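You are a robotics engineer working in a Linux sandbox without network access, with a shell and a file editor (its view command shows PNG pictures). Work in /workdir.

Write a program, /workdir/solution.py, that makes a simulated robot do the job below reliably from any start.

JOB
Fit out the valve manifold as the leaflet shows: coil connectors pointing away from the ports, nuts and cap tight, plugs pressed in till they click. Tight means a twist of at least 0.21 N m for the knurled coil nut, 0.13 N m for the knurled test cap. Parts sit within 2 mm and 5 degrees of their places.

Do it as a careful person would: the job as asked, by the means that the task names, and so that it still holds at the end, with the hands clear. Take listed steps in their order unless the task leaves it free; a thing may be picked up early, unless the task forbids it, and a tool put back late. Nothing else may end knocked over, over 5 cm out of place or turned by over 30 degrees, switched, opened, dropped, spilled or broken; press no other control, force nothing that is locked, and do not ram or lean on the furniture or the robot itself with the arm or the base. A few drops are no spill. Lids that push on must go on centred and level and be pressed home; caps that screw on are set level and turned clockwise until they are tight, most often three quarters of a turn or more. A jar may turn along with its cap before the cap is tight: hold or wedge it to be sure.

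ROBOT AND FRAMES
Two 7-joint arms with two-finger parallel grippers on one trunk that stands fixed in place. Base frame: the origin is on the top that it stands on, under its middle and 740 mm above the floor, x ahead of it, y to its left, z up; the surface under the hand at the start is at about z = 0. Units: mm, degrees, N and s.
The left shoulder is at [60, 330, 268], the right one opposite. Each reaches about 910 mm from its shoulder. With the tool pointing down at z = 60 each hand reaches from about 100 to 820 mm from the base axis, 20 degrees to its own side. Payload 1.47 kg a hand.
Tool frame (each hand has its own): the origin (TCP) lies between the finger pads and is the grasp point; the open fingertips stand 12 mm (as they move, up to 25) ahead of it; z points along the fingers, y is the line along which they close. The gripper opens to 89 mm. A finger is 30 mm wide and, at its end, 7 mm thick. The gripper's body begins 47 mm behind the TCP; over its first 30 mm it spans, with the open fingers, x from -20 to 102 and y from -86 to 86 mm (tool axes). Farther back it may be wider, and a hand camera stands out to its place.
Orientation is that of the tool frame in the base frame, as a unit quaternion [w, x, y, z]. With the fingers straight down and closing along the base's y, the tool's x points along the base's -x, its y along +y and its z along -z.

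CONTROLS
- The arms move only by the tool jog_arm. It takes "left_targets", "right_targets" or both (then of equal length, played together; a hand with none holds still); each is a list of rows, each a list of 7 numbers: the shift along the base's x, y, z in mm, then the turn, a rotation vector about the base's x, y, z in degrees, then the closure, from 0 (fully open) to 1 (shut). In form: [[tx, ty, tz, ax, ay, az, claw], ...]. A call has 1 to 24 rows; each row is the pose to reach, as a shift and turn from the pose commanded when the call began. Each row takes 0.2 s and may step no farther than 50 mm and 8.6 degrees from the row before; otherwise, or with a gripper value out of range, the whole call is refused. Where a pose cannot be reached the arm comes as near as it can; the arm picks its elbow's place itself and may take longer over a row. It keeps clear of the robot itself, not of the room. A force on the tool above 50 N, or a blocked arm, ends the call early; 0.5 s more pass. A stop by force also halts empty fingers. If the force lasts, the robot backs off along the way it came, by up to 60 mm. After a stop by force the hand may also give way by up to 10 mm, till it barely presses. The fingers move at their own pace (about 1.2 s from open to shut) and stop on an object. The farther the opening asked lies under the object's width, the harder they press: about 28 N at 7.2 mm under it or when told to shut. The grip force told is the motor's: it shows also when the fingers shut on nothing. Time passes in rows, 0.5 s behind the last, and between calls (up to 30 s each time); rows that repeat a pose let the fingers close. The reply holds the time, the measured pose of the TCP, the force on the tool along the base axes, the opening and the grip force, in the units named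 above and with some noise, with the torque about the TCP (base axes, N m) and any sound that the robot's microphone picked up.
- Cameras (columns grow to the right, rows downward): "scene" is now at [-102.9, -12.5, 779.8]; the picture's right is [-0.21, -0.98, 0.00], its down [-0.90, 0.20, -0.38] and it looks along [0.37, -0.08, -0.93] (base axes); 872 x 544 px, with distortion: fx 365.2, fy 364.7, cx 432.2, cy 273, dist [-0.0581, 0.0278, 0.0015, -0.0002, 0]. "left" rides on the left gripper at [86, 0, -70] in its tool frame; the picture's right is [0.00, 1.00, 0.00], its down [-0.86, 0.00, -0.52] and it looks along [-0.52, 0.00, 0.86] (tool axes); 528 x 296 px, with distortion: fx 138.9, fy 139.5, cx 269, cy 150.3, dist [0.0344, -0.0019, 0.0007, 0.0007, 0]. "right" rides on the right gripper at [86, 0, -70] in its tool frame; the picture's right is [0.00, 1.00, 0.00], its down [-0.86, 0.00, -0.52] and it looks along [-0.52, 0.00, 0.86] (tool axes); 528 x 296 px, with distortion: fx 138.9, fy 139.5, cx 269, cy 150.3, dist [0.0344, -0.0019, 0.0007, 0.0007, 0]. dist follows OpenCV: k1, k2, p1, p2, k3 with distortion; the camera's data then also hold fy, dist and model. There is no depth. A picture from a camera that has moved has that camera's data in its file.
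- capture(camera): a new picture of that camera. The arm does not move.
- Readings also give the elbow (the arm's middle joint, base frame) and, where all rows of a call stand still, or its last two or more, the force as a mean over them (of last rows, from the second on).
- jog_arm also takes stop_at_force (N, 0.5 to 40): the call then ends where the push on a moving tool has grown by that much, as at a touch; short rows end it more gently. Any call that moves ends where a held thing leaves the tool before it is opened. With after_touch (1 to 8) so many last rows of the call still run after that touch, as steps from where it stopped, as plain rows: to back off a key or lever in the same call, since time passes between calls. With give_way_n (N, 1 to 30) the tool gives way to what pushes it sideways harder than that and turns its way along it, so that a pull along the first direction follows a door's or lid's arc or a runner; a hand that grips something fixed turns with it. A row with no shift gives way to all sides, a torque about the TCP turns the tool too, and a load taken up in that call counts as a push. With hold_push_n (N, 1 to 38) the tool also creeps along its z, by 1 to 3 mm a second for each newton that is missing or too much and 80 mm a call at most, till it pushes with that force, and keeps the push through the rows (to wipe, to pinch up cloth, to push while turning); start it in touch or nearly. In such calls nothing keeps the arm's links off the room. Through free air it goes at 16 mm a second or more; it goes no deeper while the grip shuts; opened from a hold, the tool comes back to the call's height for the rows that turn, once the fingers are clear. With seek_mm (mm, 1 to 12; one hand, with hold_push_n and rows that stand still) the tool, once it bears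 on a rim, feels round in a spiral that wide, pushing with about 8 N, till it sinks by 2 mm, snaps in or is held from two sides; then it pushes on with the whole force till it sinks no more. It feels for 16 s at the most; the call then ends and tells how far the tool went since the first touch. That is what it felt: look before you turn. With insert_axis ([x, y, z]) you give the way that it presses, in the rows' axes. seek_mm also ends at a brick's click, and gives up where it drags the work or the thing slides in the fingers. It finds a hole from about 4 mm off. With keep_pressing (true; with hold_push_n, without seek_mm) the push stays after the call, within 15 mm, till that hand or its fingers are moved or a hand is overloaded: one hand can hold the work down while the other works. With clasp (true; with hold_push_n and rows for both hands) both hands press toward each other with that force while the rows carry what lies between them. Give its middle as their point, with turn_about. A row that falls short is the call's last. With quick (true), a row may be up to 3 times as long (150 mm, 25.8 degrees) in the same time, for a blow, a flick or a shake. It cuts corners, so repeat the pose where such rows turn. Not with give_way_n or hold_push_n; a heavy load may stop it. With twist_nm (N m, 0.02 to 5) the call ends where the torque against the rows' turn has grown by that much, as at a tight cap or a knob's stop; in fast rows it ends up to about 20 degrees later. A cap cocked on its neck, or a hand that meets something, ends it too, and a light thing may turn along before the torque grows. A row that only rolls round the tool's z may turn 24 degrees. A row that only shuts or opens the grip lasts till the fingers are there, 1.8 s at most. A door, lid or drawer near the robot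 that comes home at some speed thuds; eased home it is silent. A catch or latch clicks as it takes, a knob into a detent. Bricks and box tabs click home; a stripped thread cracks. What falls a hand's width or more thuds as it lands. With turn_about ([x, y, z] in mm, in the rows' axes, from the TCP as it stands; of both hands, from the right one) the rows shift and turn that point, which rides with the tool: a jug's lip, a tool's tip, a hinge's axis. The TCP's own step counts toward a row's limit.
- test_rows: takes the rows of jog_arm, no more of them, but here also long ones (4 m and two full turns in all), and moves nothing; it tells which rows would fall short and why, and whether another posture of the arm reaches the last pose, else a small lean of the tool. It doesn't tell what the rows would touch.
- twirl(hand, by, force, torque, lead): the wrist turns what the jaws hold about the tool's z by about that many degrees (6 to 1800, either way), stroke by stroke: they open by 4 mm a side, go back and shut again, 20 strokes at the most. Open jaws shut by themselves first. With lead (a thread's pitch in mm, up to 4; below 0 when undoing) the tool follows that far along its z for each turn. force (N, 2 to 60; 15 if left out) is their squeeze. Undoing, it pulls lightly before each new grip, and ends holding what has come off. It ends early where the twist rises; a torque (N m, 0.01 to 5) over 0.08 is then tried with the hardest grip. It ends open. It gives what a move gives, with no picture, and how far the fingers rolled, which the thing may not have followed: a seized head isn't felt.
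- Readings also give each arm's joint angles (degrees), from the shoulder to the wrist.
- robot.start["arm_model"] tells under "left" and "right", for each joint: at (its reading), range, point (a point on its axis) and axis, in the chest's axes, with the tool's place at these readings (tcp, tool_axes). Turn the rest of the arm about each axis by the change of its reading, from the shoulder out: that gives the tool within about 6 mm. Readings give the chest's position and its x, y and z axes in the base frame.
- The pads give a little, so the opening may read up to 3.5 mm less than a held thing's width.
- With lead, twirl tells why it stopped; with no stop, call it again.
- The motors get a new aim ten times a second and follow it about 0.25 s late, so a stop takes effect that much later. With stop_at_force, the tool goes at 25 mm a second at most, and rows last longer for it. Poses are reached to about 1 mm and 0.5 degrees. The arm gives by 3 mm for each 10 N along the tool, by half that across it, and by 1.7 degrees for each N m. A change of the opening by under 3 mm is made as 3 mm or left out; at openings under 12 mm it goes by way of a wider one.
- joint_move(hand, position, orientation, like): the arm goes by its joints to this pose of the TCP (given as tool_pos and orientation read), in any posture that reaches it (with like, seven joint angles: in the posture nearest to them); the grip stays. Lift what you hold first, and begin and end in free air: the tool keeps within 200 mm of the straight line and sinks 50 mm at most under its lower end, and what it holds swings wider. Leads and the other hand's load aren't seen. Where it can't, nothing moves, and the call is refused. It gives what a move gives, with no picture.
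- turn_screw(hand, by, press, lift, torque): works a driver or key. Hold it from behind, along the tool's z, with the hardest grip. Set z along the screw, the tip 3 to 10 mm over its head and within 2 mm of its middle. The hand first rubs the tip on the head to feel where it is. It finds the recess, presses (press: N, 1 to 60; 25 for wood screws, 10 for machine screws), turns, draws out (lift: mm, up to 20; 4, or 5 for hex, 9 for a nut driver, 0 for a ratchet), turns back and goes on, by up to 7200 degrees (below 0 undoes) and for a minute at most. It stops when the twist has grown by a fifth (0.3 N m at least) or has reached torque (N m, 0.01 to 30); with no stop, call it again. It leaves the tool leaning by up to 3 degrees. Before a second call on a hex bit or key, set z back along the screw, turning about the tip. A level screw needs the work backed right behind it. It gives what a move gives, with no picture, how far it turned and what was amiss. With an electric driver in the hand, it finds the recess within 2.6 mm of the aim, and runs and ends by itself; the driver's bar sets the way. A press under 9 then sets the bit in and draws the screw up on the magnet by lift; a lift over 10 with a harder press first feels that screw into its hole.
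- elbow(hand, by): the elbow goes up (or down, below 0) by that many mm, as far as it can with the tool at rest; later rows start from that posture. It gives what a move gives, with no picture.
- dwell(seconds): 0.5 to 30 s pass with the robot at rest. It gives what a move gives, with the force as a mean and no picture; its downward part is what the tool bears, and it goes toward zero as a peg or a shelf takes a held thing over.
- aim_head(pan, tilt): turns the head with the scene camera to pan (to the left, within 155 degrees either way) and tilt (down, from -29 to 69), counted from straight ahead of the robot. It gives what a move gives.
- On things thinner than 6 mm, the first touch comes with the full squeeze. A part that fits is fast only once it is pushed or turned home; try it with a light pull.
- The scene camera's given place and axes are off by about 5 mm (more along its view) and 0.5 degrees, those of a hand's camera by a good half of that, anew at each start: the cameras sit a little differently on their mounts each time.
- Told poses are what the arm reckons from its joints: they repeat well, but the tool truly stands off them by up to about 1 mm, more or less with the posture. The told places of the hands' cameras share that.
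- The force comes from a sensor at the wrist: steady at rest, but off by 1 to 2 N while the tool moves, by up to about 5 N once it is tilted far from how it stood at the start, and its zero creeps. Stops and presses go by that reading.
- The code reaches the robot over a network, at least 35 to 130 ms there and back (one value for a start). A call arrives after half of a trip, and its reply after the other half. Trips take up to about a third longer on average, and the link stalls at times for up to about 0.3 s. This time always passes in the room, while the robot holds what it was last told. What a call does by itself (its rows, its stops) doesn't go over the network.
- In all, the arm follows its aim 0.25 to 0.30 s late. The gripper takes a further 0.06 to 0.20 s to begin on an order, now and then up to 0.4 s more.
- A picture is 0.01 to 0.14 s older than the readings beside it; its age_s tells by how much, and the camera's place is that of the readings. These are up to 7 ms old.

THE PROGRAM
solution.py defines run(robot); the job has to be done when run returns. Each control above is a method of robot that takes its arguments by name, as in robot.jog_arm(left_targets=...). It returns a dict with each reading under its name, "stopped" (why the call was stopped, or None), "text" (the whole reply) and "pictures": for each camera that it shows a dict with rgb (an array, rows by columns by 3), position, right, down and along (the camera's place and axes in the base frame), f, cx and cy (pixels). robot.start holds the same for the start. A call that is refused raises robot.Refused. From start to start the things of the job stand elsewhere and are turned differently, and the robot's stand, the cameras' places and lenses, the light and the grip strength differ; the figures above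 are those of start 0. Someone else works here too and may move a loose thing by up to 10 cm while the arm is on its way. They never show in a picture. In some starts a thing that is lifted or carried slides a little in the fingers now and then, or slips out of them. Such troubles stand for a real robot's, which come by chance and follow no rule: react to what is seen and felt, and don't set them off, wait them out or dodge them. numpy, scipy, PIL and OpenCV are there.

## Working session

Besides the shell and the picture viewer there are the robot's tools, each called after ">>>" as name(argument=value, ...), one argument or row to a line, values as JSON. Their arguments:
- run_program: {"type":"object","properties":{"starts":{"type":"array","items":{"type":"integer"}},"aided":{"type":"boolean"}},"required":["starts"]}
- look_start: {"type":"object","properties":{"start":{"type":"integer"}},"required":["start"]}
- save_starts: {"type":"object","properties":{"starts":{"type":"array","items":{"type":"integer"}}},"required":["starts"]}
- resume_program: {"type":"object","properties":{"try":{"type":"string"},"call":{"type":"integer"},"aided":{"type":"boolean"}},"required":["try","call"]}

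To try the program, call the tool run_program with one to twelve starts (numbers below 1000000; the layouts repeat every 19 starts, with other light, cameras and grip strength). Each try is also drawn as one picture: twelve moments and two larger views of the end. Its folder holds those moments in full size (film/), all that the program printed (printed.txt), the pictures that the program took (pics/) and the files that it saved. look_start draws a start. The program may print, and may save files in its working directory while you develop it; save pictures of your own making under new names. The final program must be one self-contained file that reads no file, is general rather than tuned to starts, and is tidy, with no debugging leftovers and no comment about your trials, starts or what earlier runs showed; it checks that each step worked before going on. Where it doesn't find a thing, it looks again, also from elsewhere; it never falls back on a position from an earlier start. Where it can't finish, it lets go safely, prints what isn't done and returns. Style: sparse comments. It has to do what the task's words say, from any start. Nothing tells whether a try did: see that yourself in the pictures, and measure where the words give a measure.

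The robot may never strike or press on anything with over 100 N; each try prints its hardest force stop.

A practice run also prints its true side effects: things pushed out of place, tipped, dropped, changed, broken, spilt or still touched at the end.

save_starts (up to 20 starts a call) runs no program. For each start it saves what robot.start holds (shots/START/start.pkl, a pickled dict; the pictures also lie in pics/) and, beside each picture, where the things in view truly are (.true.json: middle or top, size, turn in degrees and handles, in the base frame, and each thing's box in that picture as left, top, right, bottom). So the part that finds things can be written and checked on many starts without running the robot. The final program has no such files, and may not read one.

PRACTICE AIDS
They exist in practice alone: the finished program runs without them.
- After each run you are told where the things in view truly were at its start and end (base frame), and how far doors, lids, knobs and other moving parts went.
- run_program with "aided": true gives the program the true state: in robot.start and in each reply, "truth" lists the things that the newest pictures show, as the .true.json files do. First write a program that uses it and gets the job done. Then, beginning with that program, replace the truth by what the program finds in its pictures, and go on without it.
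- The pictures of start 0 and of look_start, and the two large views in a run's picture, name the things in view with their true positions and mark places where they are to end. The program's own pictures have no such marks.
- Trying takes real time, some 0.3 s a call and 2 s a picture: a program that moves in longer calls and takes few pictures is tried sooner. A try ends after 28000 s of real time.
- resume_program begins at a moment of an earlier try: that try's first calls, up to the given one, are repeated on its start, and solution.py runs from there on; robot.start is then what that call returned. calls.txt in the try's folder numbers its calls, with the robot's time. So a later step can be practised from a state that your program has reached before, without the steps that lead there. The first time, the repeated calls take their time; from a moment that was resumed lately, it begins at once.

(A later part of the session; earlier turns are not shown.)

```bash
cd /workdir && sed -n 1,420p solution.py
```

```text
"""Fits out the valve manifold: coils, coil nuts, test cap and port plugs, in the leaflet's order.

Lengths are in mm, angles in degrees, forces in N. A hand pose is (x, y, z, swing, tilt): swing is
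the tool's yaw counted from the line out of the arm's own base, tilt its lean about the closing axis.
"""
from contextlib import suppress
from dataclasses import dataclass, field, replace
from functools import lru_cache
from itertools import product

import cv2
import numpy as np
from scipy.ndimage import map_coordinates
from scipy.optimize import least_squares
from scipy.spatial.transform import Rotation

DOWN = np.diag([-1.0, 1.0, -1.0])
TRAVEL_Z = 175.0
LANE = (320.0, 400.0)
SWING = (40.0, 320.0)


class Failure(Exception):
    """The job cannot go on."""


class Mishap(Exception):
    """A step did not work and can be tried again."""


def wrap(angle, period=360.0):
    return (angle + period / 2) % period - period / 2


def heading(angle):
    angle = np.radians(angle)
    return np.stack([np.cos(angle), np.sin(angle)], -1)


def bearing(vector):
    return np.degrees(np.arctan2(vector[..., 1], vector[..., 0]))


def norm(vectors):
    return np.linalg.norm(vectors, axis=-1)


def spin(yaw):
    c, s = heading(yaw)
    return np.array([[c, -s, 0.0], [s, c, 0.0], [0.0, 0.0, 1.0]])


def tipped(angle, axis='y'):
    return Rotation.from_euler(axis, angle, degrees=True).as_matrix()


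def tool_axes(yaw, tilt):
    angles = np.stack(np.broadcast_arrays(yaw, tilt), -1)
    return Rotation.from_euler('ZY', angles, degrees=True).as_matrix() @ DOWN


def raised(pose, height):
    return pose + np.array([0, 0, height, 0, 0])


def fingertip(width):
    """How far the fingertips stand ahead of the TCP at this opening."""
    return np.sqrt(55.0 ** 2 - (width / 2 - 8.9) ** 2) - 30.0


@dataclass(frozen=True)
class Solid:
    """An upright prism with a rounded-rectangle section: centre, half sides, corner radius, heights."""
    x: float
    y: float
    a: float
    b: float
    radius: float
    low: float
    high: float

    def vertices(self):
        around = heading(np.arange(7.5, 360, 15))
        ring = np.sign(around) * [self.a, self.b] + 1.006 * self.radius * around + [self.x, self.y]
        return np.vstack([np.c_[ring, np.full(len(ring), z)] for z in (self.low, self.high)])

    def distance(self, points):
        out = np.abs(points[..., :2] - [self.x, self.y]) - [self.a, self.b]
        side = norm(np.maximum(out, 0)) + np.minimum(out.max(-1), 0) - self.radius
        return np.maximum(side, np.maximum(points[..., 2] - self.high, self.low - points[..., 2]))


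def cylinder(radius, low, high, x=0.0, y=0.0):
    return Solid(x, y, 0, 0, radius, low, high)


STEMS = [(26.0, y) for y in (62.0, 0.0, -62.0)]
PORTS = [(-32.0, y) for y in (74.0, 39.0, -39.0, -74.0)]
TEST_POINT = (-32.0, 0.0)
MAT, DECK = 3.0, 34.5
SHAPES = {
    'coil': [Solid(0, 0, 9, 9, 10, 0, 44), Solid(22.5, 0, 4, 13, 0.5, 10, 37)],
    'nut': [cylinder(14, 0, 16)],
    'cap': [cylinder(11, 0, 19)],
    'plug': [cylinder(8, 0, 9), cylinder(11.5, 9, 11), cylinder(7.5, 11, 23)],
    'mat': [Solid(0, 0, 70, 115, 0, 0, MAT)],
    'manifold': [Solid(0, 0, 53, 93, 2, MAT, DECK), cylinder(7, DECK, 63, *TEST_POINT),
                 *(cylinder(6.5, DECK, 97, *stem) for stem in STEMS)],
    'leaflet': [Solid(50, y, 50, 70, 0, z, z + 102) for y in (-140, 0, 140) for z in (0, 102, 204)],
    'column': [cylinder(65, 0, 12), Solid(-70, 0, 22, 25, 0, 0, 70),
               *(cylinder(52, z, z + 100) for z in (0, 100, 200))],
    'shoulder': [cylinder(125, 200, 420)],
    'mast': [cylinder(49, 0, 48), cylinder(42, 48, 90), Solid(-5, 0, 76, 26, 0, 84, 112), cylinder(42, 65, 120, -88),
             *(cylinder(30, z, z + 80, 0.3 * (70 - z)) for z in range(110, 600, 80))],
}
# The ways in which a fallen part can rest, each with the lead in score that it needs over standing upright.
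FALLEN = {
    'coil': [(tipped(angle, axis), 0.01) for axis in 'yx' for angle in (-90, 90)] + [(tipped(180), 0.01)],
    'nut': [(tipped(90), 0.0), (tipped(180), 0.02)],
    'cap': [(tipped(90), 0.025), (tipped(180), 0.02)],
    'plug': [(tipped(108), 0.005), (tipped(69), 0.02), (tipped(180), 0.025)],
}
LEAFLET_INK = [(-195, -58, 25, 107), (-40, 90, 35, 85), (-30, 65, 85, 118), (102, 192, 168, 200), (-35, 195, 280, 298),
               (-190, -110, 190, 240)]
PINS = [Solid(32.5, 0, 5.5, 3.2, 0, 31, 32.4), *(Solid(32.5, y, 5.5, 0.7, 0, 20, 26.3) for y in (-9, 9))]
KINDS = {'grey': ('nut', 'coil'), 'green': ('coil',), 'yellow': ('plug', 'cap'), 'red': ('plug',), 'blue': ('plug',)}


@dataclass(eq=False)
class Thing:
    kind: str
    origin: np.ndarray
    axes: np.ndarray = field(default_factory=lambda: np.eye(3))
    colour: str = 'grey'
    score: float = 0.0
    grain: float = 9.0
    views: tuple = ()

    @property
    def height(self):
        return SHAPES[self.kind][-1 if self.kind == 'plug' else 0].high

    @property
    def centre(self):
        return self.to_world([0, 0, self.height / 2])

    @property
    def yaw(self):
        return bearing(self.axes[:, 0])

    @property
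    def upright(self):
        return self.axes[2, 2] > 0.98

    @property
    def round(self):
        """True if it looks the same however it is turned on the table."""
        return self.kind != 'coil' and abs(self.axes[2, 2]) > 0.98

    @property
    def solids(self):
        return SHAPES[self.kind] + PINS * (self.kind == 'coil')

    @property
    def lowest(self):
        return min(self.to_world(solid.vertices())[:, 2].min() for solid in self.solids)

    def lies_like(self, other):
        alike = (self.axes * other.axes).sum(0) > 0.97
        return self.kind == other.kind and (alike.all() if self.kind == 'coil' else alike[2])

    def to_world(self, points):
        return self.origin + np.asarray(points) @ self.axes.T

    def to_own(self, points):
        return (points - self.origin) @ self.axes

    def placed(self, origin, axes):
        """A copy of a thing that is given in the frame with this origin and these axes."""
        return Thing(self.kind, origin + axes @ self.origin, axes @ self.axes, self.colour)

    def relative(self, origin, axes):
        return self.placed(-origin @ axes, axes.T)

    def moved(self, twist):
        """A copy shifted by twist[:3] and turned about its middle by the rotation vector twist[3:]."""
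        turn, centre = Rotation.from_rotvec(twist[3:], degrees=True).as_matrix(), self.centre
        return Thing(self.kind, centre + twist[:3] + turn @ (self.origin - centre), turn @ self.axes, self.colour)

    def spun(self, yaw):
        return self.moved(np.r_[0, 0, 0, 0, 0, yaw])

    def hulls(self):
        return [self.to_world(solid.vertices()) for solid in SHAPES[self.kind]]

    def distance(self, points):
        own = self.to_own(points)
        return np.min([solid.distance(own) for solid in self.solids], 0)


def likeliest(things):
    return max(things, key=lambda thing: thing.score, default=None)


class View:
    """A picture with its camera; pixels behind known obstacles are marked as blocked."""

    def __init__(self, picture, error=np.zeros(6), screens=()):
        self.picture, self.error = picture, error
        self.origin, self.axes = self.camera(error)
        rgb = picture['rgb'].astype(np.float32) + 1
        self.rgb = rgb / np.median(rgb[:len(rgb) * 2 // 3].reshape(-1, 3), 0).astype(np.float32)
        self.shade = self.rgb.min(2)
        self.blocked, self.mat = self.mask(screens), None

    def mask(self, hulls):
        mask = np.zeros(self.shade.shape, np.uint8)
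        for vertices in hulls:
            ahead = vertices[(vertices - self.origin) @ self.axes[:, 2] > 5]
            if len(ahead) > 2:
                cv2.fillConvexPoly(mask, cv2.convexHull(self.project(ahead).round().astype(np.int32)), 1)
        return cv2.dilate(mask, np.ones((3, 3), np.uint8))

    def veil(self, mat):
        """Paints the dark mat in the table's colour, so that coloured parts can be found on it too."""
        self.mat, inside = mat, self.mask(mat.hulls())
        around = (cv2.dilate(inside, np.ones((9, 9), np.uint8)) > inside) & (self.blocked == 0)
        if around.any():
            plain = np.clip((0.23 - np.ptp(self.rgb, axis=2)) / 0.15, 0, 1) * inside
            self.rgb += plain[..., None] * (np.median(self.rgb[around], 0) - self.rgb)
            self.shade = self.rgb.min(2)

    def floor(self, spot):
        return MAT if self.mat and self.mat.distance(spot * [1, 1, 0]) <= 0 else 0.0

    def camera(self, error):
        axes = np.c_[self.picture['right'], self.picture['down'], self.picture['along']]
        turn = Rotation.from_rotvec(error[3:], degrees=True).as_matrix()
        return self.picture['position'] + axes @ error[:3], axes @ turn

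    def project(self, points, error=None):
        origin, axes = (self.origin, self.axes) if error is None else self.camera(self.error + error)
        local = (points - origin) @ axes
        depth = np.maximum(local[..., 2], 1.0)
        x, y = local[..., 0] / depth, local[..., 1] / depth
        k1, k2, p1, p2, k3 = self.picture['dist']
        r = np.minimum(x * x + y * y, 6.0)
        gain = 1 + r * (k1 + r * (k2 + r * k3))
        u = x * gain + np.clip(2 * p1 * x * y + p2 * (r + 2 * x * x), -0.1, 0.1)
        v = y * gain + np.clip(p1 * (r + 2 * y * y) + 2 * p2 * x * y, -0.1, 0.1)
        pixels = np.stack([self.picture['f'] * u + self.picture['cx'], self.picture['fy'] * v + self.picture['cy']], -1)
        return np.clip(pixels, -5000, 5000)

    def grain(self, point):
        """Millimetres to the pixel at this point."""
        return max((point - self.origin) @ self.axes[:, 2], 0.6 * norm(point - self.origin)) / self.picture['f']

    def covers(self, points):
        return norm(points[..., :2] - self.origin[:2]) < 1.5 * self.origin[2]

    def open_at(self, pixels):
        u, v = np.moveaxis(pixels.round().astype(int), -1, 0)
        rows, columns = self.blocked.shape
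        inside = (u > 1) & (v > 1) & (u < columns - 2) & (v < rows - 2)
        return inside & (self.blocked[np.clip(v, 0, rows - 1), np.clip(u, 0, columns - 1)] == 0)

    def warp(self, points):
        pixels = self.project(points).astype(np.float32)
        rgb = cv2.remap(self.rgb, pixels, None, cv2.INTER_LINEAR, borderMode=cv2.BORDER_REPLICATE)
        return rgb, self.open_at(pixels)

    def edges(self, pixels, normals, signs, reach):
        """The strongest step along each normal: brighter outside for sign 1, darker for -1, either for 0."""
        steps = np.arange(-reach - 0.6, reach + 0.61, 0.2)
        line = pixels[:, None] + steps[:, None] * normals[:, None]
        profile = map_coordinates(self.shade, [line[..., 1], line[..., 0]], order=3, mode='nearest')
        rise = (profile[:, 6:] - profile[:, :-6]) / np.maximum(profile.max(1, keepdims=True), 0.3)
        rise = np.where(signs[:, None] == 0, np.abs(rise), rise * signs[:, None])
        best = rise.argmax(1)
        good = (rise.max(1) > 0.08) & (best > 0) & (best < rise.shape[1] - 1) & self.open_at(pixels)
        return pixels + steps[3:-3][best, None] * normals, good


def circle(x, y, z, radius, count):
    around = np.c_[heading(np.arange(count) * 360 / count), np.zeros(count)]
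    return np.array([x, y, z]) + radius * around, around


def mark_normals(view, points, outward):
    """Picture normals of level edges, given by their points and outward directions."""
    pixels = view.project(points)
    along = view.project(points + 0.1 * np.cross([0, 0, 1.0], outward)) - pixels
    normals = along[:, ::-1] * [1, -1] / np.maximum(norm(along), 1e-9)[:, None]
    return normals * np.sign(((view.project(points + 0.1 * outward) - pixels) * normals).sum(1))[:, None]


def outline(view, thing):
    """Points of the thing on its visible edges, with their picture normals and signs."""
    rims = []
    for vertices in thing.hulls():
        pixels = view.project(vertices).astype(np.float32)
        order = cv2.convexHull(pixels, returnPoints=False)[:, 0]
        rims.append((vertices[order], pixels[order]))
    points, normals = [], []
    for vertices, pixels in rims:
        sides = np.roll(pixels, -1, 0) - pixels
        run = np.r_[0, np.cumsum(np.maximum(norm(sides), 1e-6))]
        marks = (np.arange(48) + 0.5) * run[-1] / 48
        index = np.searchsorted(run, marks) - 1
        share = ((marks - run[index]) / np.diff(run)[index])[:, None]
        spots = pixels[index] + share * sides[index]
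        free = [all(cv2.pointPolygonTest(other, tuple(spot), True) < -0.4 for _, other in rims if other is not pixels)
                for spot in spots.tolist()]
        points.append((vertices[index] * (1 - share) + np.roll(vertices, -1, 0)[index] * share)[free])
        normals.append((sides[index][:, ::-1] * [1, -1] / np.diff(run)[index, None])[free])
    signs = [np.ones(sum(map(len, points)))]
    if thing.kind == 'coil' and thing.axes[2, 2] > 0.9:
        for radius, sign in ((11.7, -1), (7.2, 1)):
            ring, outward = circle(0, 0, 44, radius, 16)
            points.append(thing.to_world(ring))
            normals.append(mark_normals(view, points[-1], outward @ thing.axes.T))
            signs.append(np.full(16, sign))
    return np.vstack(points), np.vstack(normals), np.concatenate(signs)


def fit(view, thing, reaches=(5.0, 3.0, 1.5)):
    """Slides the thing over the table until its outline lies on the edges, which blur shifts toward the dark side."""
    moves = np.eye(6)[[0, 1] if thing.round else [0, 1, 5]]
    for reach in reaches:
        points, normals, signs = outline(view, thing)
        found, good = view.edges(view.project(points), normals, signs, max(reach / view.grain(thing.centre), 1.3) + 0.6)
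        own = thing.to_own(points)

        def misfit(values):
            blur, amounts = values[0], values[1:]
            gaps = ((view.project(thing.moved(amounts @ moves).to_world(own)) - found) * normals).sum(1)
            return np.r_[(gaps - blur * signs)[good], 0.02 * amounts, 2 * (blur - 0.4)]

        result = least_squares(misfit, np.zeros(len(moves) + 1), loss='cauchy', f_scale=max(reach / 4, 0.8), max_nfev=8)
        thing = thing.moved(result.x[1:] @ moves)
    return thing


def colour_name(tint):
    red, green, blue = tint / max(tint)
    leads = {'red': red - green - 0.3, 'yellow': min(red, green) - blue - 0.2,
             'blue': blue - max(red, green) - 0.16, 'green': green - max(red, blue) - 0.08}
    return next((name for name, lead in leads.items() if lead > 0), 'grey')


def faces(view, thing):
    """The thing's faces in painting order, labelled 1 side, 2 end, 3 ring or floor, 4 bore, 5 pins, 6 socket."""
    eye, layers = thing.to_own(view.origin), []
    for solid in sorted(SHAPES[thing.kind], key=lambda solid: -solid.distance(eye)):
        vertices = solid.vertices()
        layers.append((vertices, 1))
        if not solid.low < eye[2] < solid.high:
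            layers.append((np.split(vertices, 2)[int(eye[2] > solid.high)], 2))
    if thing.kind == 'coil':
        pins = [(pin.vertices(), 5) for pin in PINS]
        layers = layers + [(Solid(27, 0, 0, 13, 0, 10, 37).vertices(), 6), *pins] if eye[0] > 27 else pins + layers
        if max(-eye[2], eye[2] - 44) > 0.2 * norm(eye):
            layers += [(circle(0, 0, 44, 11.7, 20)[0], 3)] * int(eye[2] > 0)
            layers += [(circle(0, 0, 44 * (eye[2] > 0), 7.2, 16)[0], 4)]
    elif thing.kind in ('nut', 'cap') and -eye[2] > 0.15 * norm(eye):
        floor = circle(0, 0, 11, 6.7, 16)[0]
        floor += (eye - floor) * 11 / (11 - eye[2])
        layers += [(circle(0, 0, 0, 6.7, 16)[0], 4), (floor / np.maximum(norm(floor) / 6, 1)[:, None], 3)]
    return [(thing.to_world(points), label) for points, label in layers]


def appraise(view, thing):
    """How much of the picture around the thing a flat-shaded drawing of it explains, and the thing's tint."""
    centre = thing.centre
    ray = (centre - view.origin) / norm(centre - view.origin)
    across = np.cross(ray, view.axes[:, 1])
    frame = np.array([across, np.cross(ray, across)]) / norm(across)
    step = 1.25 if thing.kind == 'coil' else 0.6
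    offsets = np.stack(np.meshgrid(*[np.arange(-40, 41)] * 2), -1)
    rgb, seen = view.warp(centre + step * offsets @ frame)

    def paint(layers):
        canvas = np.zeros((243, 243), np.uint8)
        for vertices, label in layers:
            rays = vertices - view.origin
            flat = (rays * (norm(centre - view.origin) / (rays @ ray))[:, None]) @ frame.T * 3 / step + 121
            cv2.fillConvexPoly(canvas, cv2.convexHull((16 * flat).round().astype(np.int32)), label, shift=4)
        return canvas

    def soft(mask, blur):
        shrunk = cv2.resize(mask.astype(np.float32), (81, 81), interpolation=cv2.INTER_AREA)
        return cv2.GaussianBlur(shrunk, (0, 0), blur)

    labels, blur = paint(faces(view, thing)), 0.65 * view.grain(centre) / step
    regions = [soft(labels == label, blur) for label in range(1, 7)]
    table = 1 - sum(regions)
    footprint = paint([(hull * [1, 1, 0] + [0, 0, thing.origin[2] * thing.upright], 1) for hull in thing.hulls()])
    body = table < 0.5
    nearby = cv2.distanceTransform((~body).astype(np.uint8), cv2.DIST_L2, 3) < 13
    window = seen & (norm(offsets) < 34 if thing.kind == 'coil' else nearby & (norm(offsets) < 40))
    if (body & window).sum() < 0.6 * body.sum() or (~body & window).sum() < 250:
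        return 0.0, np.ones(3)
    sideways = frame @ np.cross(thing.axes[:, 2], ray)
    streaks = [regions[0] * wave(pitch * offsets @ sideways / (norm(sideways) + 1e-6))
               for wave in (np.sin, np.cos) for pitch in (0.15, 0.3) if thing.kind != 'coil']
    basis = np.stack([table, *regions, table * soft(footprint, 6), table * offsets[..., 0] / 40,
                      table * offsets[..., 1] / 40, *streaks], -1)[window]
    stiffness = np.diag([0.01] * 10 + [5] * len(streaks))
    colours = np.linalg.solve(basis.T @ basis + stiffness, basis.T @ rgb[window])
    colours[6] = np.clip(colours[6], 0.15 * colours[0], 0.55 * colours[0])
    error = np.abs(rgb[window] - basis @ colours).sum() / np.abs(rgb[window] - np.median(rgb[window & ~body], 0)).sum()
    areas = basis[:, 1:3].sum(0)
    tint = areas @ colours[1:3] / areas.sum() / np.maximum(colours[0], 0.05)
    end, ring, bore = colours[2:5].sum(1)
    ringed = thing.kind == 'coil' and regions[2].any()
    belied = regions[3].sum() > 1 and (ring < 1.3 * end if ringed else bore > 0.8 * end)
    return (1 - error - belied * (0.2 if thing.upright else 0.1)) * (tint.min() < 0.85), np.maximum(tint, 0.01)


def rate(view, thing, earlier=()):
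```

```bash
cd /workdir && sed -n 420,960p solution.py
```

```text
def rate(view, thing, earlier=()):
    """The thing with its colour and its mean score in this picture and the earlier ones."""
    score, tint = appraise(view, thing)
    score = np.mean([score, *(appraise(other, fit(other, thing, (2.5, 1.5)))[0] for other in earlier)])
    return replace(thing, colour=colour_name(tint), score=float(score), grain=view.grain(thing.centre))


def resting(kind, axes, view, spot):
    """A thing of this kind lying on the table, its middle seen where the spot is."""
    thing = Thing(kind, np.zeros(3), axes)
    lift = thing.centre[2] - thing.lowest + view.floor(spot)
    ray = spot - view.origin
    return thing.moved(np.r_[view.origin + ray * (lift - view.origin[2]) / ray[2] - thing.centre, 0, 0, 0])


def under_ring(view, coil):
    """The coil moved so that its bright top ring lies on the best such ring nearby."""
    offsets = np.stack(np.meshgrid(*[np.arange(-44.0, 45)] * 2), -1)
    shade = view.warp(coil.centre + [0, 0, 22] + offsets @ np.eye(2, 3))[0].min(2)
    radius = norm(offsets[24:-24, 24:-24])
    ring, bore, body = (cv2.filter2D(shade, -1, (mask / mask.sum()).astype(np.float32))
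                        for mask in (abs(radius - 9.5) < 2, radius < 5, abs(radius - 16) < 2))
    contrast = (2 * ring - bore - body - np.maximum(bore, body)) - 9 * (norm(offsets) > 26)
    return coil.moved(np.r_[offsets.reshape(-1, 2)[contrast.argmax()], 0, 0, 0, 0])


def over_shade(view, coil):
    """The coil moved so that its outline takes in the darkest patch nearby."""
    centre, offsets = coil.centre, np.stack(np.meshgrid(*[np.arange(-80.0, 81, 2)] * 2), -1)
    rgb, seen = view.warp(centre + offsets @ np.eye(2, 3))
    mask = np.zeros((61, 61), np.uint8)
    for vertices in coil.hulls():
        rays = vertices - view.origin
        flat = (view.origin + rays * (centre[2] - view.origin[2]) / rays[:, 2:] - centre)[:, :2] / 2 + 30
        cv2.fillConvexPoly(mask, cv2.convexHull(flat.clip(-99, 160).round().astype(np.int32)), 1)
    match = cv2.filter2D(np.clip(0.5 - rgb.min(2), -0.1, 0.1) * seen, -1, mask.astype(np.float32))
    return coil.moved(np.r_[offsets.reshape(-1, 2)[np.where(norm(offsets) < 26, match, -np.inf).argmax()], 0, 0, 0, 0])


def best_turn(view, thing, earlier):
    """The thing turned and slid on the table to where it best explains the pictures."""
    if thing.kind == 'coil' and thing.upright:
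        starts = list(map(under_ring(view, thing).spun, range(0, 360, 18)))
    elif thing.kind == 'coil':
        starts = [over_shade(view, thing.spun(yaw)) for yaw in range(0, 360, 15)]
    else:
        starts = [fit(view, thing.spun(yaw), (6.0,)) for yaw in range(0, 1 if thing.round else 360, 24)]
    starts = sorted(starts, key=lambda start: -sum(appraise(other, start)[0] for other in (view, *earlier)))[:4]
    return likeliest(rate(view, fit(view, start), earlier) for start in starts)


def identify(view, spot, kinds, upset, earlier=()):
    """The part that best explains the spot; the kinds in upset may also lie on a side or on their heads."""
    guesses = []
    for kind in kinds:
        first = rate(view, resting(kind, np.eye(3), view, spot))
        if first.score > 0 and kind in KINDS[first.colour]:
            for axes, lead in [(np.eye(3), 0.0)] + FALLEN[kind] * (kind in upset):
                guess = best_turn(view, resting(kind, axes, view, spot), earlier)
                guesses.append(replace(guess, score=guess.score - lead))
    return likeliest(thing for thing in guesses if thing.kind in KINDS[thing.colour])


def table_grid(z, step):
    return np.stack([*np.meshgrid(np.arange(-110, 570, step), np.arange(-800, 800, step), indexing='ij')], -1) \
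        @ np.eye(2, 3) + [0, 0, z]


def blobs(view):
    """Spots that are darker than the table around them, each with the kinds that its size and colour allow."""
    grid = table_grid(10, 2.5)
    rgb, seen = view.warp(grid)
    seen &= view.covers(grid)
    coarse = np.clip(rgb[::3, ::3] * 120, 1, 255).astype(np.uint8)
    coarse[~seen[::3, ::3]] = np.median(coarse[seen[::3, ::3]], 0) if seen.sum() > 99 else 120
    table = cv2.resize(cv2.medianBlur(coarse, 25), rgb.shape[1::-1]) / 120
    dim, deep = (np.clip((level - (rgb / table).min(2)) / 0.18, 0, 1) * seen for level in (0.9, 0.78))
    coloured = np.clip((np.ptp(rgb / table, axis=2) - 0.12) / 0.12, 0, 1)
    searches = [(dim * (1 - coloured), 3.2, 9, ('nut',)), (dim * coloured, 3.2, 9, ('cap', 'plug')),
                (cv2.morphologyEx(deep, cv2.MORPH_CLOSE, np.ones((5, 5))), 7.5, 19, ('coil',))]
    spots = []
    for dark, sigma, window, kinds in searches:
        depth = cv2.GaussianBlur(dark, (0, 0), sigma) - cv2.GaussianBlur(dark, (0, 0), 2.5 * sigma)
        peaks = (depth > 0.27) & (depth == cv2.dilate(depth, np.ones((window, window), np.uint8)))
        spots += [(spot, kinds) for spot in grid[peaks]]
    return spots


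def find_parts(view, wanted, upset, expected=()):
    """The parts at the dark spots, and at the places of expected parts that no spot accounts for."""
    def parts_at(spots):
        things = [identify(view, spot, [kind for kind in kinds if kind in wanted], upset) for spot, kinds in spots]
        return [thing for thing in things if thing and thing.score > (0.42 if thing.kind in {'coil'} & upset else 0.5)]

    found, parts = parts_at(blobs(view)), []
    found += parts_at((part.centre, [part.kind]) for part in expected
                      if not any(thing.lies_like(part) and norm(thing.centre - part.centre) < 12 for thing in found))
    for thing in sorted(found, key=lambda thing: -thing.score - 0.1 * (thing.kind == 'coil')):
        if all(other.distance(thing.centre) > 4 and thing.distance(other.centre) > 4 for other in parts):
            parts.append(thing)
    return parts


def find_manifold(view, yaws):
    """Rough pose of the manifold from its dark ports and the dark mat under it, with a score."""
    step, maps = 2.5, []
    for z in (MAT, DECK):
        rgb, seen = view.warp(table_grid(z, step))
        maps.append((np.clip((0.6 - rgb.max(2)) / 0.25, 0, 1) * seen).astype(np.float32))
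    offsets = step * np.stack(np.meshgrid(*[np.arange(-62, 63)] * 2, indexing='ij'), -1)
    best = (-1.0, None)
    for yaw in yaws:
        own = offsets @ spin(yaw)[:2, :2]
        mat, deck = (np.abs(own) - [70, 115]).max(-1), (np.abs(own) - [55, 95]).max(-1)
        port = np.min([norm(own - port) for port in PORTS], 0)
        masks = (((mat < -2) & (deck > 2), (mat > 3) & (mat < 16)), (port < 7, (port > 11) & (deck < -3)))
        score = sum(cv2.filter2D(dark, -1, (on / on.sum() - off / off.sum()).astype(np.float32))
                    for dark, (on, off) in zip(maps, masks))
        if score.max() > best[0]:
            where = np.unravel_index(score.argmax(), score.shape)
            best = (score.max(), Thing('manifold', table_grid(0, step)[where], spin(yaw)))
    best[1].score = float(best[0])
    return best[1]


def find_leaflet(view):
    """Pose of the leaning leaflet from the large dark pictures printed on it, with a score."""
    sheet = np.stack(np.meshgrid(np.arange(-900, 901, 6.0), np.arange(6, 300, 6.0)), -1) @ np.eye(3)[1:]
    across, up = np.moveaxis(sheet[:, 115:186, 1:], -1, 0)
    paper = np.ones(across.shape, np.float32)
    for right, left, low, high in LEAFLET_INK:
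        paper[(across > right) & (across < left) & (up > low) & (up < high)] = 0
    best = Thing('leaflet', np.zeros(3), score=-1.0)
    for yaw in range(-15, 16, 3):
        axes = Rotation.from_euler('ZY', [yaw, 27], degrees=True).as_matrix()
        for x in range(360, 680, 6):
            rgb, seen = view.warp([x, 0, 0] + sheet @ axes.T)
            match = cv2.matchTemplate(np.where(seen, np.minimum(rgb.min(2), 0.8), 0.7), paper, cv2.TM_CCOEFF_NORMED)[0]
            if match.max() > best.score:
                best = Thing('leaflet', [x, 0, 0] + axes[:, 1] * (6 * match.argmax() - 690), axes, score=match.max())
    return best


def manifold_marks():
    """Level edges of the manifold: points, outward directions and signs."""
    marks = [(*circle(*port, DECK, 9, 20), 1) for port in PORTS]
    marks += [(*circle(*stem, 97, 5, 12), 0) for stem in STEMS] + [(*circle(*TEST_POINT, 62.7, 5, 12), 0)]
    for half, z, sign in (((54.5, 94.5), DECK, -1), ((70, 115), MAT, 1)):
        for outward in np.array([(1, 0), (-1, 0), (0, 1), (0, -1)]):
            along = np.linspace(-0.85, 0.85, 16)[:, None] * np.abs(outward[::-1])
            marks.append((np.c_[(outward + along) * half, np.full(16, z)], np.tile([*outward, 0], (16, 1)), sign))
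    return (np.vstack([m[0] for m in marks]), np.vstack([m[1] for m in marks]),
            np.concatenate([np.full(len(m[0]), m[2]) for m in marks]))


def fit_manifold(views, manifold, reach=3, calibrate=False):
    """Fits the camera's mounting error (if asked), the edges' blur and the manifold's pose to the pictures."""
    points, outward, signs = manifold_marks()
    values = np.r_[np.zeros(7), manifold.origin[:2], manifold.yaw]
    stiffness = np.r_[np.array([0.3, 0.3, 0.2, 2, 2, 2]) * (1 if calibrate else 1000), 3]

    def placed(values):
        return Thing('manifold', np.r_[values[7:9], 0], spin(values[9]))

    for reach in (*range(reach, 1, -1), 1.5, 1.5):
        thing, matches, visible = placed(values), [], 0
        world = thing.to_world(points)
        for view in views:
            # The deck can hide the mat's edge, and its own edge shows only against its side or the mat.
            rays = thing.to_own(view.origin) - points
            at_deck, at_mat = (np.abs(points + rays * (z - points[:, 2:]) / rays[:, 2:])[:, :2] for z in (DECK, MAT))
            hidden = (points[:, 2] == MAT) & (at_deck < [58, 98]).all(1) | (signs < 0) & (at_mat > [68, 113]).any(1)
            normals = mark_normals(view, world, outward @ thing.axes.T)
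            found, good = view.edges(view.project(world, values[:6]), normals, signs, reach)
            matches.append((view, good & ~hidden, found, normals))
            visible += max((view.open_at(view.project(world)) & ~hidden).sum(), 60)

        def misfit(values):
            world = placed(values).to_world(points)
            gaps = [(((view.project(world, values[:6]) - found) * normals).sum(1) + values[6] * signs)[good]
                    for view, good, found, normals in matches]
            return np.concatenate([*gaps, np.repeat(values[:7] * stiffness / 4, 16)])

        result = least_squares(misfit, values, loss='cauchy', f_scale=max(reach / 5, 0.6), max_nfev=12)
        values = result.x
    manifold = placed(values)
    manifold.score = float((np.abs(result.fun[:-112]) < 0.5).sum() / visible)
    return manifold, values[:6]


def hand_solids(width):
    """Corner points of the hand's convex pieces in the tool frame."""
    def block(*levels):
        return np.array([(x, y, z) for xs, ys, z in levels for x in xs for y in ys], float)

    half, tip, knuckle = width / 2, fingertip(width), 60 + 0.3 * width
    pieces = [block(((-20, 37), (-51, 51), -47), ((-20, 37), (-51, 51), -75)),
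              block(((-60, 45), (-51, 51), -75), ((-60, 45), (-51, 51), -150)),
              block(((72, 110), (-20, 20), -62), ((40, 110), (-20, 20), -100))]
    for side in (-1, 1):
        def span(inner, outer):
            return side * inner, side * outer
        pieces += [block(((-15, 15), span(half, half + 7), tip), ((-15, 15), span(half, half + 8), tip - 40)),
                   block(((-10, 10), span(half, half + 13), tip - 9), ((-13, 13), span(half, half + 17), tip - 45)),
                   block(((-16, 16), span(half, half + 19), tip - 42), ((-18, 18), span(half, knuckle), -45),
                         ((-18, 18), span(half, knuckle), -65))]
    return pieces


@lru_cache
def hand_points(width):
    """Points all over the hand and the wrist in the tool frame."""
    clouds = [circle(0, 0, z, 55, 16)[0] for z in range(-300, -150, 30)]
    for index, piece in enumerate(hand_solids(width)):
        levels = piece.reshape(-1, 2, 2, 3)
        counts = (np.ptp(piece, axis=0)[[2, 0, 1]] / (14 if index < 3 else 6)).astype(int) + 2
        grid = np.indices(counts).reshape(3, -1).T / (counts - 1)
        skin = grid[(grid % 1 == 0).any(1)] * (np.array(levels.shape[:3]) - 1)
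        clouds.append(np.stack([map_coordinates(levels[..., i], skin.T, order=1) for i in range(3)], -1))
    return np.vstack(clouds)


class Arm:
    def __init__(self, robot, side):
        self.robot, self.side = robot, side
        self.sign = 1 if side == 'left' else -1
        self.state = robot.start
        self.model = robot.start['arm_model'][side]
        self.shoulder = np.add(robot.start['chest position'], self.model['point'][0])
        self.base = self.shoulder[:2]
        self.opening = self.width
        self.camera_error = np.zeros(6)
        self.parked = False
        self.heard = ''
        self.held = None

    def read(self, name):
        return np.array(self.state[f'{self.side}_{name}'], float)

    @property
    def position(self):
        return self.read('tool_pos')

    @property
    def axes(self):
        return Rotation.from_quat(np.roll(self.read('orientation'), -1)).as_matrix()

    @property
    def width(self):
        return float(self.read('width'))

    @property
    def force(self):
        mean = self.state.get(f'{self.side}_mean force')
        return self.read('ft_force') if mean is None else np.array(mean, float)

    @property
    def pose(self):
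        yaw, tilt, _ = Rotation.from_matrix(self.axes @ DOWN).as_euler('ZYX', degrees=True)
        rough = 180 + self.sign * self.read('joint angles')[6]
        swing = rough + wrap(yaw - bearing(self.position[:2] - self.base) - rough)
        return np.r_[self.position, swing, tilt]

    @property
    def contorted(self):
        """True if the elbow is not above the line from the base to the hand."""
        joints = self.read('joint angles')
        return self.read('elbow')[2] < 480 or abs(joints[2]) > 60 or abs(joints[4]) > 25

    @property
    def load(self):
        return self.held.placed(self.position, self.axes)

    @property
    def claw(self):
        return float(np.clip(1 - (self.opening - 1) / 87.8, 0, 1))

    def yaw(self, poses):
        return poses[..., 3] + bearing(poses[..., :2] - self.base)

    def frame(self, pose):
        return pose[:3], tool_axes(self.yaw(pose), pose[4])

    def poses(self, positions, yaws, tilt):
        swings = (yaws - bearing(positions[..., :2] - self.base)) % 360
        return np.concatenate([positions, np.stack(np.broadcast_arrays(swings, tilt), -1)], -1)

    def wrists(self, poses):
        """Middles of the wrist joint, which stands off the tool's axis toward the shoulder."""
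        along = tool_axes(self.yaw(poses), poses[:, 4])[:, :, 2]
        behind = poses[:, :3] - 247 * along
        aside = np.cross(along, np.cross(self.shoulder - behind, along))
        return behind + aside * 76 / np.maximum(norm(aside), 76)[:, None]

    def hulls(self):
        return [self.position + piece @ self.axes.T for piece in hand_solids(self.width)]

    def call(self, name, **arguments):
        self.state = getattr(self.robot, name)(**arguments)
        self.heard += str(self.state.get('heard') or '')
        self.parked = False
        return self.state['stopped']

    def jog(self, rows, **options):
        return self.call('jog_arm', **{f'{self.side}_targets': np.asarray(rows, float).tolist()}, **options)

    def shift(self, offset, step=45.0, **options):
        """Moves by an offset from the commanded pose and settles."""
        count = int(np.clip(np.ceil(norm(offset) / step), 1, 22))
        shares = np.minimum(np.arange(1, count + 3) / count, 1)
        return self.jog([[*(share * np.asarray(offset)), 0, 0, 0, self.claw] for share in shares], **options)

    def turn(self, angle, pivot=None, step=23.5, **options):
        """Turns about the upright line through the TCP, or through the pivot, once the fingers are set."""
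        if pivot is not None:
            step, options['turn_about'] = min(step, 8.2), [*(pivot[:2] - self.position[:2]), 0]
        angles = np.linspace(0, angle, int(np.ceil(abs(angle) / step)) + 1)
        return self.jog([[0, 0, 0, 0, 0, turn, self.claw] for turn in [*angles, angle]], **options)

    def grip(self, opening, offset=None):
        """Sets the fingers, after a small shift if one is given."""
        rows = [] if offset is None else [[*offset, 0, 0, 0, self.claw]] * 2
        if opening != self.opening:
            self.opening = opening
            self.jog(rows + [[*(np.zeros(3) if offset is None else offset), 0, 0, 0, self.claw]])

    def sample(self, waypoints):
        """Poses along the waypoints, no more than one row apart."""
        poses, last = [], self.pose
        for pose in np.asarray(waypoints, float):
            if poses and np.allclose(pose, last):
                continue
            fine = last + np.linspace(0, 1, 21)[:, None] * (pose - last)
            turn = 20 * np.abs(np.diff(np.unwrap(self.yaw(fine), period=360))).max()
            count = int(max(norm(pose[:3] - last[:3]) / 44, np.hypot(turn, pose[4] - last[4]) / 7.6)) + 1
            poses += [last + (pose - last) * (i + 1) / count for i in range(count)]
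            last = pose
        return np.array(poses)

    def rows(self, poses, position, axes):
        turns = Rotation.from_matrix(tool_axes(self.yaw(poses), poses[:, 4]) @ axes.T).as_rotvec(degrees=True)
        for i in range(1, len(turns)):
            other = turns[i] * (1 - 360 / max(norm(turns[i]), 1e-6))
            if norm(other - turns[i - 1]) < norm(turns[i] - turns[i - 1]):
                turns[i] = other
        return np.c_[poses[:, :3] - position, turns, np.full(len(poses), self.claw)]

    def follow(self, waypoints, **options):
        """Runs through the waypoints; True if the hand got to the last one."""
        poses = self.sample(waypoints)
        poses = np.vstack([poses, poses[-1]])
        position, axes = self.position, self.axes
        for part in np.array_split(poses, np.ceil(len(poses) / 22)):
            if self.jog(self.rows(part, position, axes), **options) or norm(self.position - part[-1, :3]) > 8:
                return False
            position, axes = self.frame(part[-1])
        error = self.pose - poses[-1]
        return norm(error[:3]) < 3 and norm(error[3:]) < 3

    def can_follow(self, waypoints):
        poses = self.sample(waypoints)
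        keep = np.unique(np.linspace(0, len(poses) - 1, 24).round().astype(int))
        rows = self.rows(poses, self.position, self.axes)[keep]
        try:
            return 'fall short' not in self.robot.test_rows(**{f'{self.side}_targets': rows.tolist()})['text']
        except self.robot.Refused:
            return False

    def route(self, goal):
        """Waypoints up, along the lane between the bases and the leaflet, and down to the goal."""
        start, goal = self.pose, np.asarray(goal, float)
        height = max(TRAVEL_Z, min(start[2], goal[2]))
        over_start, over_goal = start.copy(), goal.copy()
        over_start[2], over_goal[2] = start[2] if start[2] > height - 15 else height, max(goal[2], height)
        if norm(goal[:2] - start[:2]) < 130 and norm(goal[3:] - start[3:]) < 25:
            return [over_start, over_goal, goal]
        first, last = (np.r_[pose[:4], np.clip(pose[4], -30, 28)] for pose in (over_start, over_goal))
        lane = [np.r_[np.clip(pose[0], *LANE), pose[1:]] for pose in (first, last)]
        return [over_start, first, *lane, last, over_goal, goal]

    def rise(self):
        if self.position[2] < TRAVEL_Z - 5:
            self.shift([0, 0, TRAVEL_Z - self.position[2]])

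    def travel(self, goal):
        """Goes to the goal, with a second go if the arm falls short on the way."""
        return self.follow(self.route(goal)) or (not self.state['stopped'] and self.follow(self.route(goal)))

    def straighten(self):
        pose = self.pose
        like = [-self.sign * bearing(pose[:2] - self.base), -10, 0, 120, 0, 70, self.sign * (pose[3] - 180)]
        with suppress(self.robot.Refused):
            self.call('joint_move', hand=self.side, position=self.position.tolist(),
                      orientation=self.read('orientation').tolist(), like=[float(q) for q in like])

    def park(self):
        if not self.parked:
            self.travel([LANE[0], self.base[1] + 310 * self.sign, 250, 180, 0])
            if self.contorted and not self.state['stopped']:
                self.straighten()
            self.parked = True



@dataclass(frozen=True)
class Handling:
    """Gripped width, fingertip height over the foot, play on letting go, foot height when home and on entering."""
    width: float
    fingertips: float
    play: float
    seat: float
    entry: float
    thread: float = 0.0
    torque: float = 0.0

    @property
    def opening(self):
        return self.width + 16

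    @property
    def release(self):
        return self.width + self.play


HANDLING = {
    'coil': Handling(38, 22, 8, 43, 97),
    'nut': Handling(28, 3, 7, 87, 97, thread=7.8, torque=0.21),
    'cap': Handling(22, 3, 7, 51.3, 63, thread=6.2, torque=0.13),
    'plug': Handling(15, 12.5, 4, 26, DECK),
}
OVER_CONNECTOR = 38.0
LEAFLET_STEPS = [
    *(('coil', colour, stem) for colour, stem in zip(('grey', 'green', 'grey'), STEMS)),
    *(('nut', 'grey', stem) for stem in STEMS),
    ('cap', 'yellow', TEST_POINT),
    *(('plug', colour, port) for colour, port in zip(('red', 'blue', 'yellow', 'yellow'), PORTS)),
]
# Distances that the hand needs from each kind of thing, and that it would like to have.
CLEARANCE = {'leaflet': (0, 40), 'column': (1, 30), 'shoulder': (0, 30), 'mast': (3, 25), 'manifold': (1, 6),
             'mat': (1, 2)}
TILTS = (0, -12, -20, -25, -30, -38, 15, 28)


def hinge(part):
    """The level line about which a fallen part tips toward upright, and the angle to its next rest."""
    up = part.axes[2]
    goal = np.eye(3)[0 if up[2] < -0.5 or (part.kind == 'coil' and abs(up[1]) > 0.5) else 2]
    line = np.cross(goal, up)
    most = 75 if part.kind == 'plug' and part.round else 95
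    return part.axes @ line / norm(line), min(np.degrees(np.arccos(goal @ up)), most)


def handling_of(part):
    if part.upright:
        return HANDLING[part.kind]
    return replace(HANDLING[part.kind], width=round(np.ptp(np.vstack(part.hulls()) @ hinge(part)[0])))


class Bench:
    """What is known of the table, and the ways of looking at it."""

    def __init__(self, robot):
        self.robot = robot
        self.arms = [Arm(robot, 'left'), Arm(robot, 'right')]
        self.furniture = [Thing('mast', np.zeros(3)), *(Thing('column', np.r_[arm.base, 0]) for arm in self.arms)]
        self.manifold, self.head_error = None, np.zeros(6)
        self.loose, self.filled, self.doubted = [], [], []
        self.upset = set()

    @property
    def fixtures(self):
        return self.furniture + [self.manifold, replace(self.manifold, kind='mat')]

    @property
    def fitted(self):
        return [self.on_manifold(seat) for seat in self.filled]

    @property
    def screens(self):
        """What hides the table in a picture; the blank margin at the leaflet's foot does not."""
        return [replace(thing, origin=thing.to_world([0, 0, 16 * (thing.kind == 'leaflet')]))
                for thing in self.fixtures + self.fitted]

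    @property
    def wanted(self):
        return [kind for kind in HANDLING if any(kind == step[0] for step in LEAFLET_STEPS[len(self.filled):])]

    def on_manifold(self, seat):
        return seat.placed(self.manifold.origin, self.manifold.axes)

    def use(self, arm):
        for other in self.arms:
            if other is not arm:
                other.park()

    def view(self, arm=None, screens=None):
        camera = arm.side if arm else 'scene'
        picture = self.robot.capture(camera=camera)['pictures'][camera]
        screens = self.screens if screens is None else screens
        veiled = [thing for thing in screens if thing.kind == 'mat' and self.upset & {'cap', 'plug'}]
        hulls = [hull for thing in screens if thing not in veiled for hull in thing.hulls()]
        for other in self.arms:
            hulls += [hull for index, hull in enumerate(other.hulls()) if other is not arm or index not in (1, 2)]
        view = View(picture, arm.camera_error if arm else self.head_error, hulls)
        for mat in veiled:
            view.veil(mat)
        return view

    def overviews(self, screens=None):
        self.use(None)
        for pan in (0, 45, -45):
            self.robot.aim_head(pan=pan, tilt=64)
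            yield self.view(screens=screens)

    def locate_manifold(self):
        yaws = self.manifold.yaw + np.arange(-40, 41, 4) if self.filled else range(0, 360, 4)
        for view in self.lookouts(self.furniture):
            rough = find_manifold(view, yaws)
            manifold = fit_manifold([view], rough)[0]
            if manifold.score + 0.3 * rough.score > 0.7:
                self.manifold = manifold
                return
        raise Failure('the manifold was not found')

    def survey(self):
        """Finds everything with the head camera, then corrects that by what the hand cameras see."""
        view = next(self.overviews(self.furniture))
        leaflet = find_leaflet(view)
        self.furniture += [leaflet] * bool(leaflet.score > 0.3)
        self.locate_manifold()
        self.manifold = likeliest(self.calibrate(arm) for arm in self.arms)
        seen = fit_manifold([view], self.manifold, 7)[0]
        offset = (self.manifold.origin - seen.origin) * (seen.score > 0.3)
        self.head_error, leaflet.origin = np.r_[offset @ view.axes, 0, 0, 0], leaflet.origin + offset
        self.note(next(self.overviews()))

    def calibrate(self, arm):
        """Learns how the hand camera sits on its mount by looking at the manifold from several sides."""
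        for _ in range(2):
            self.use(arm)
            x, y = np.clip(self.manifold.origin[0] + 55, *LANE), self.manifold.origin[1]
```

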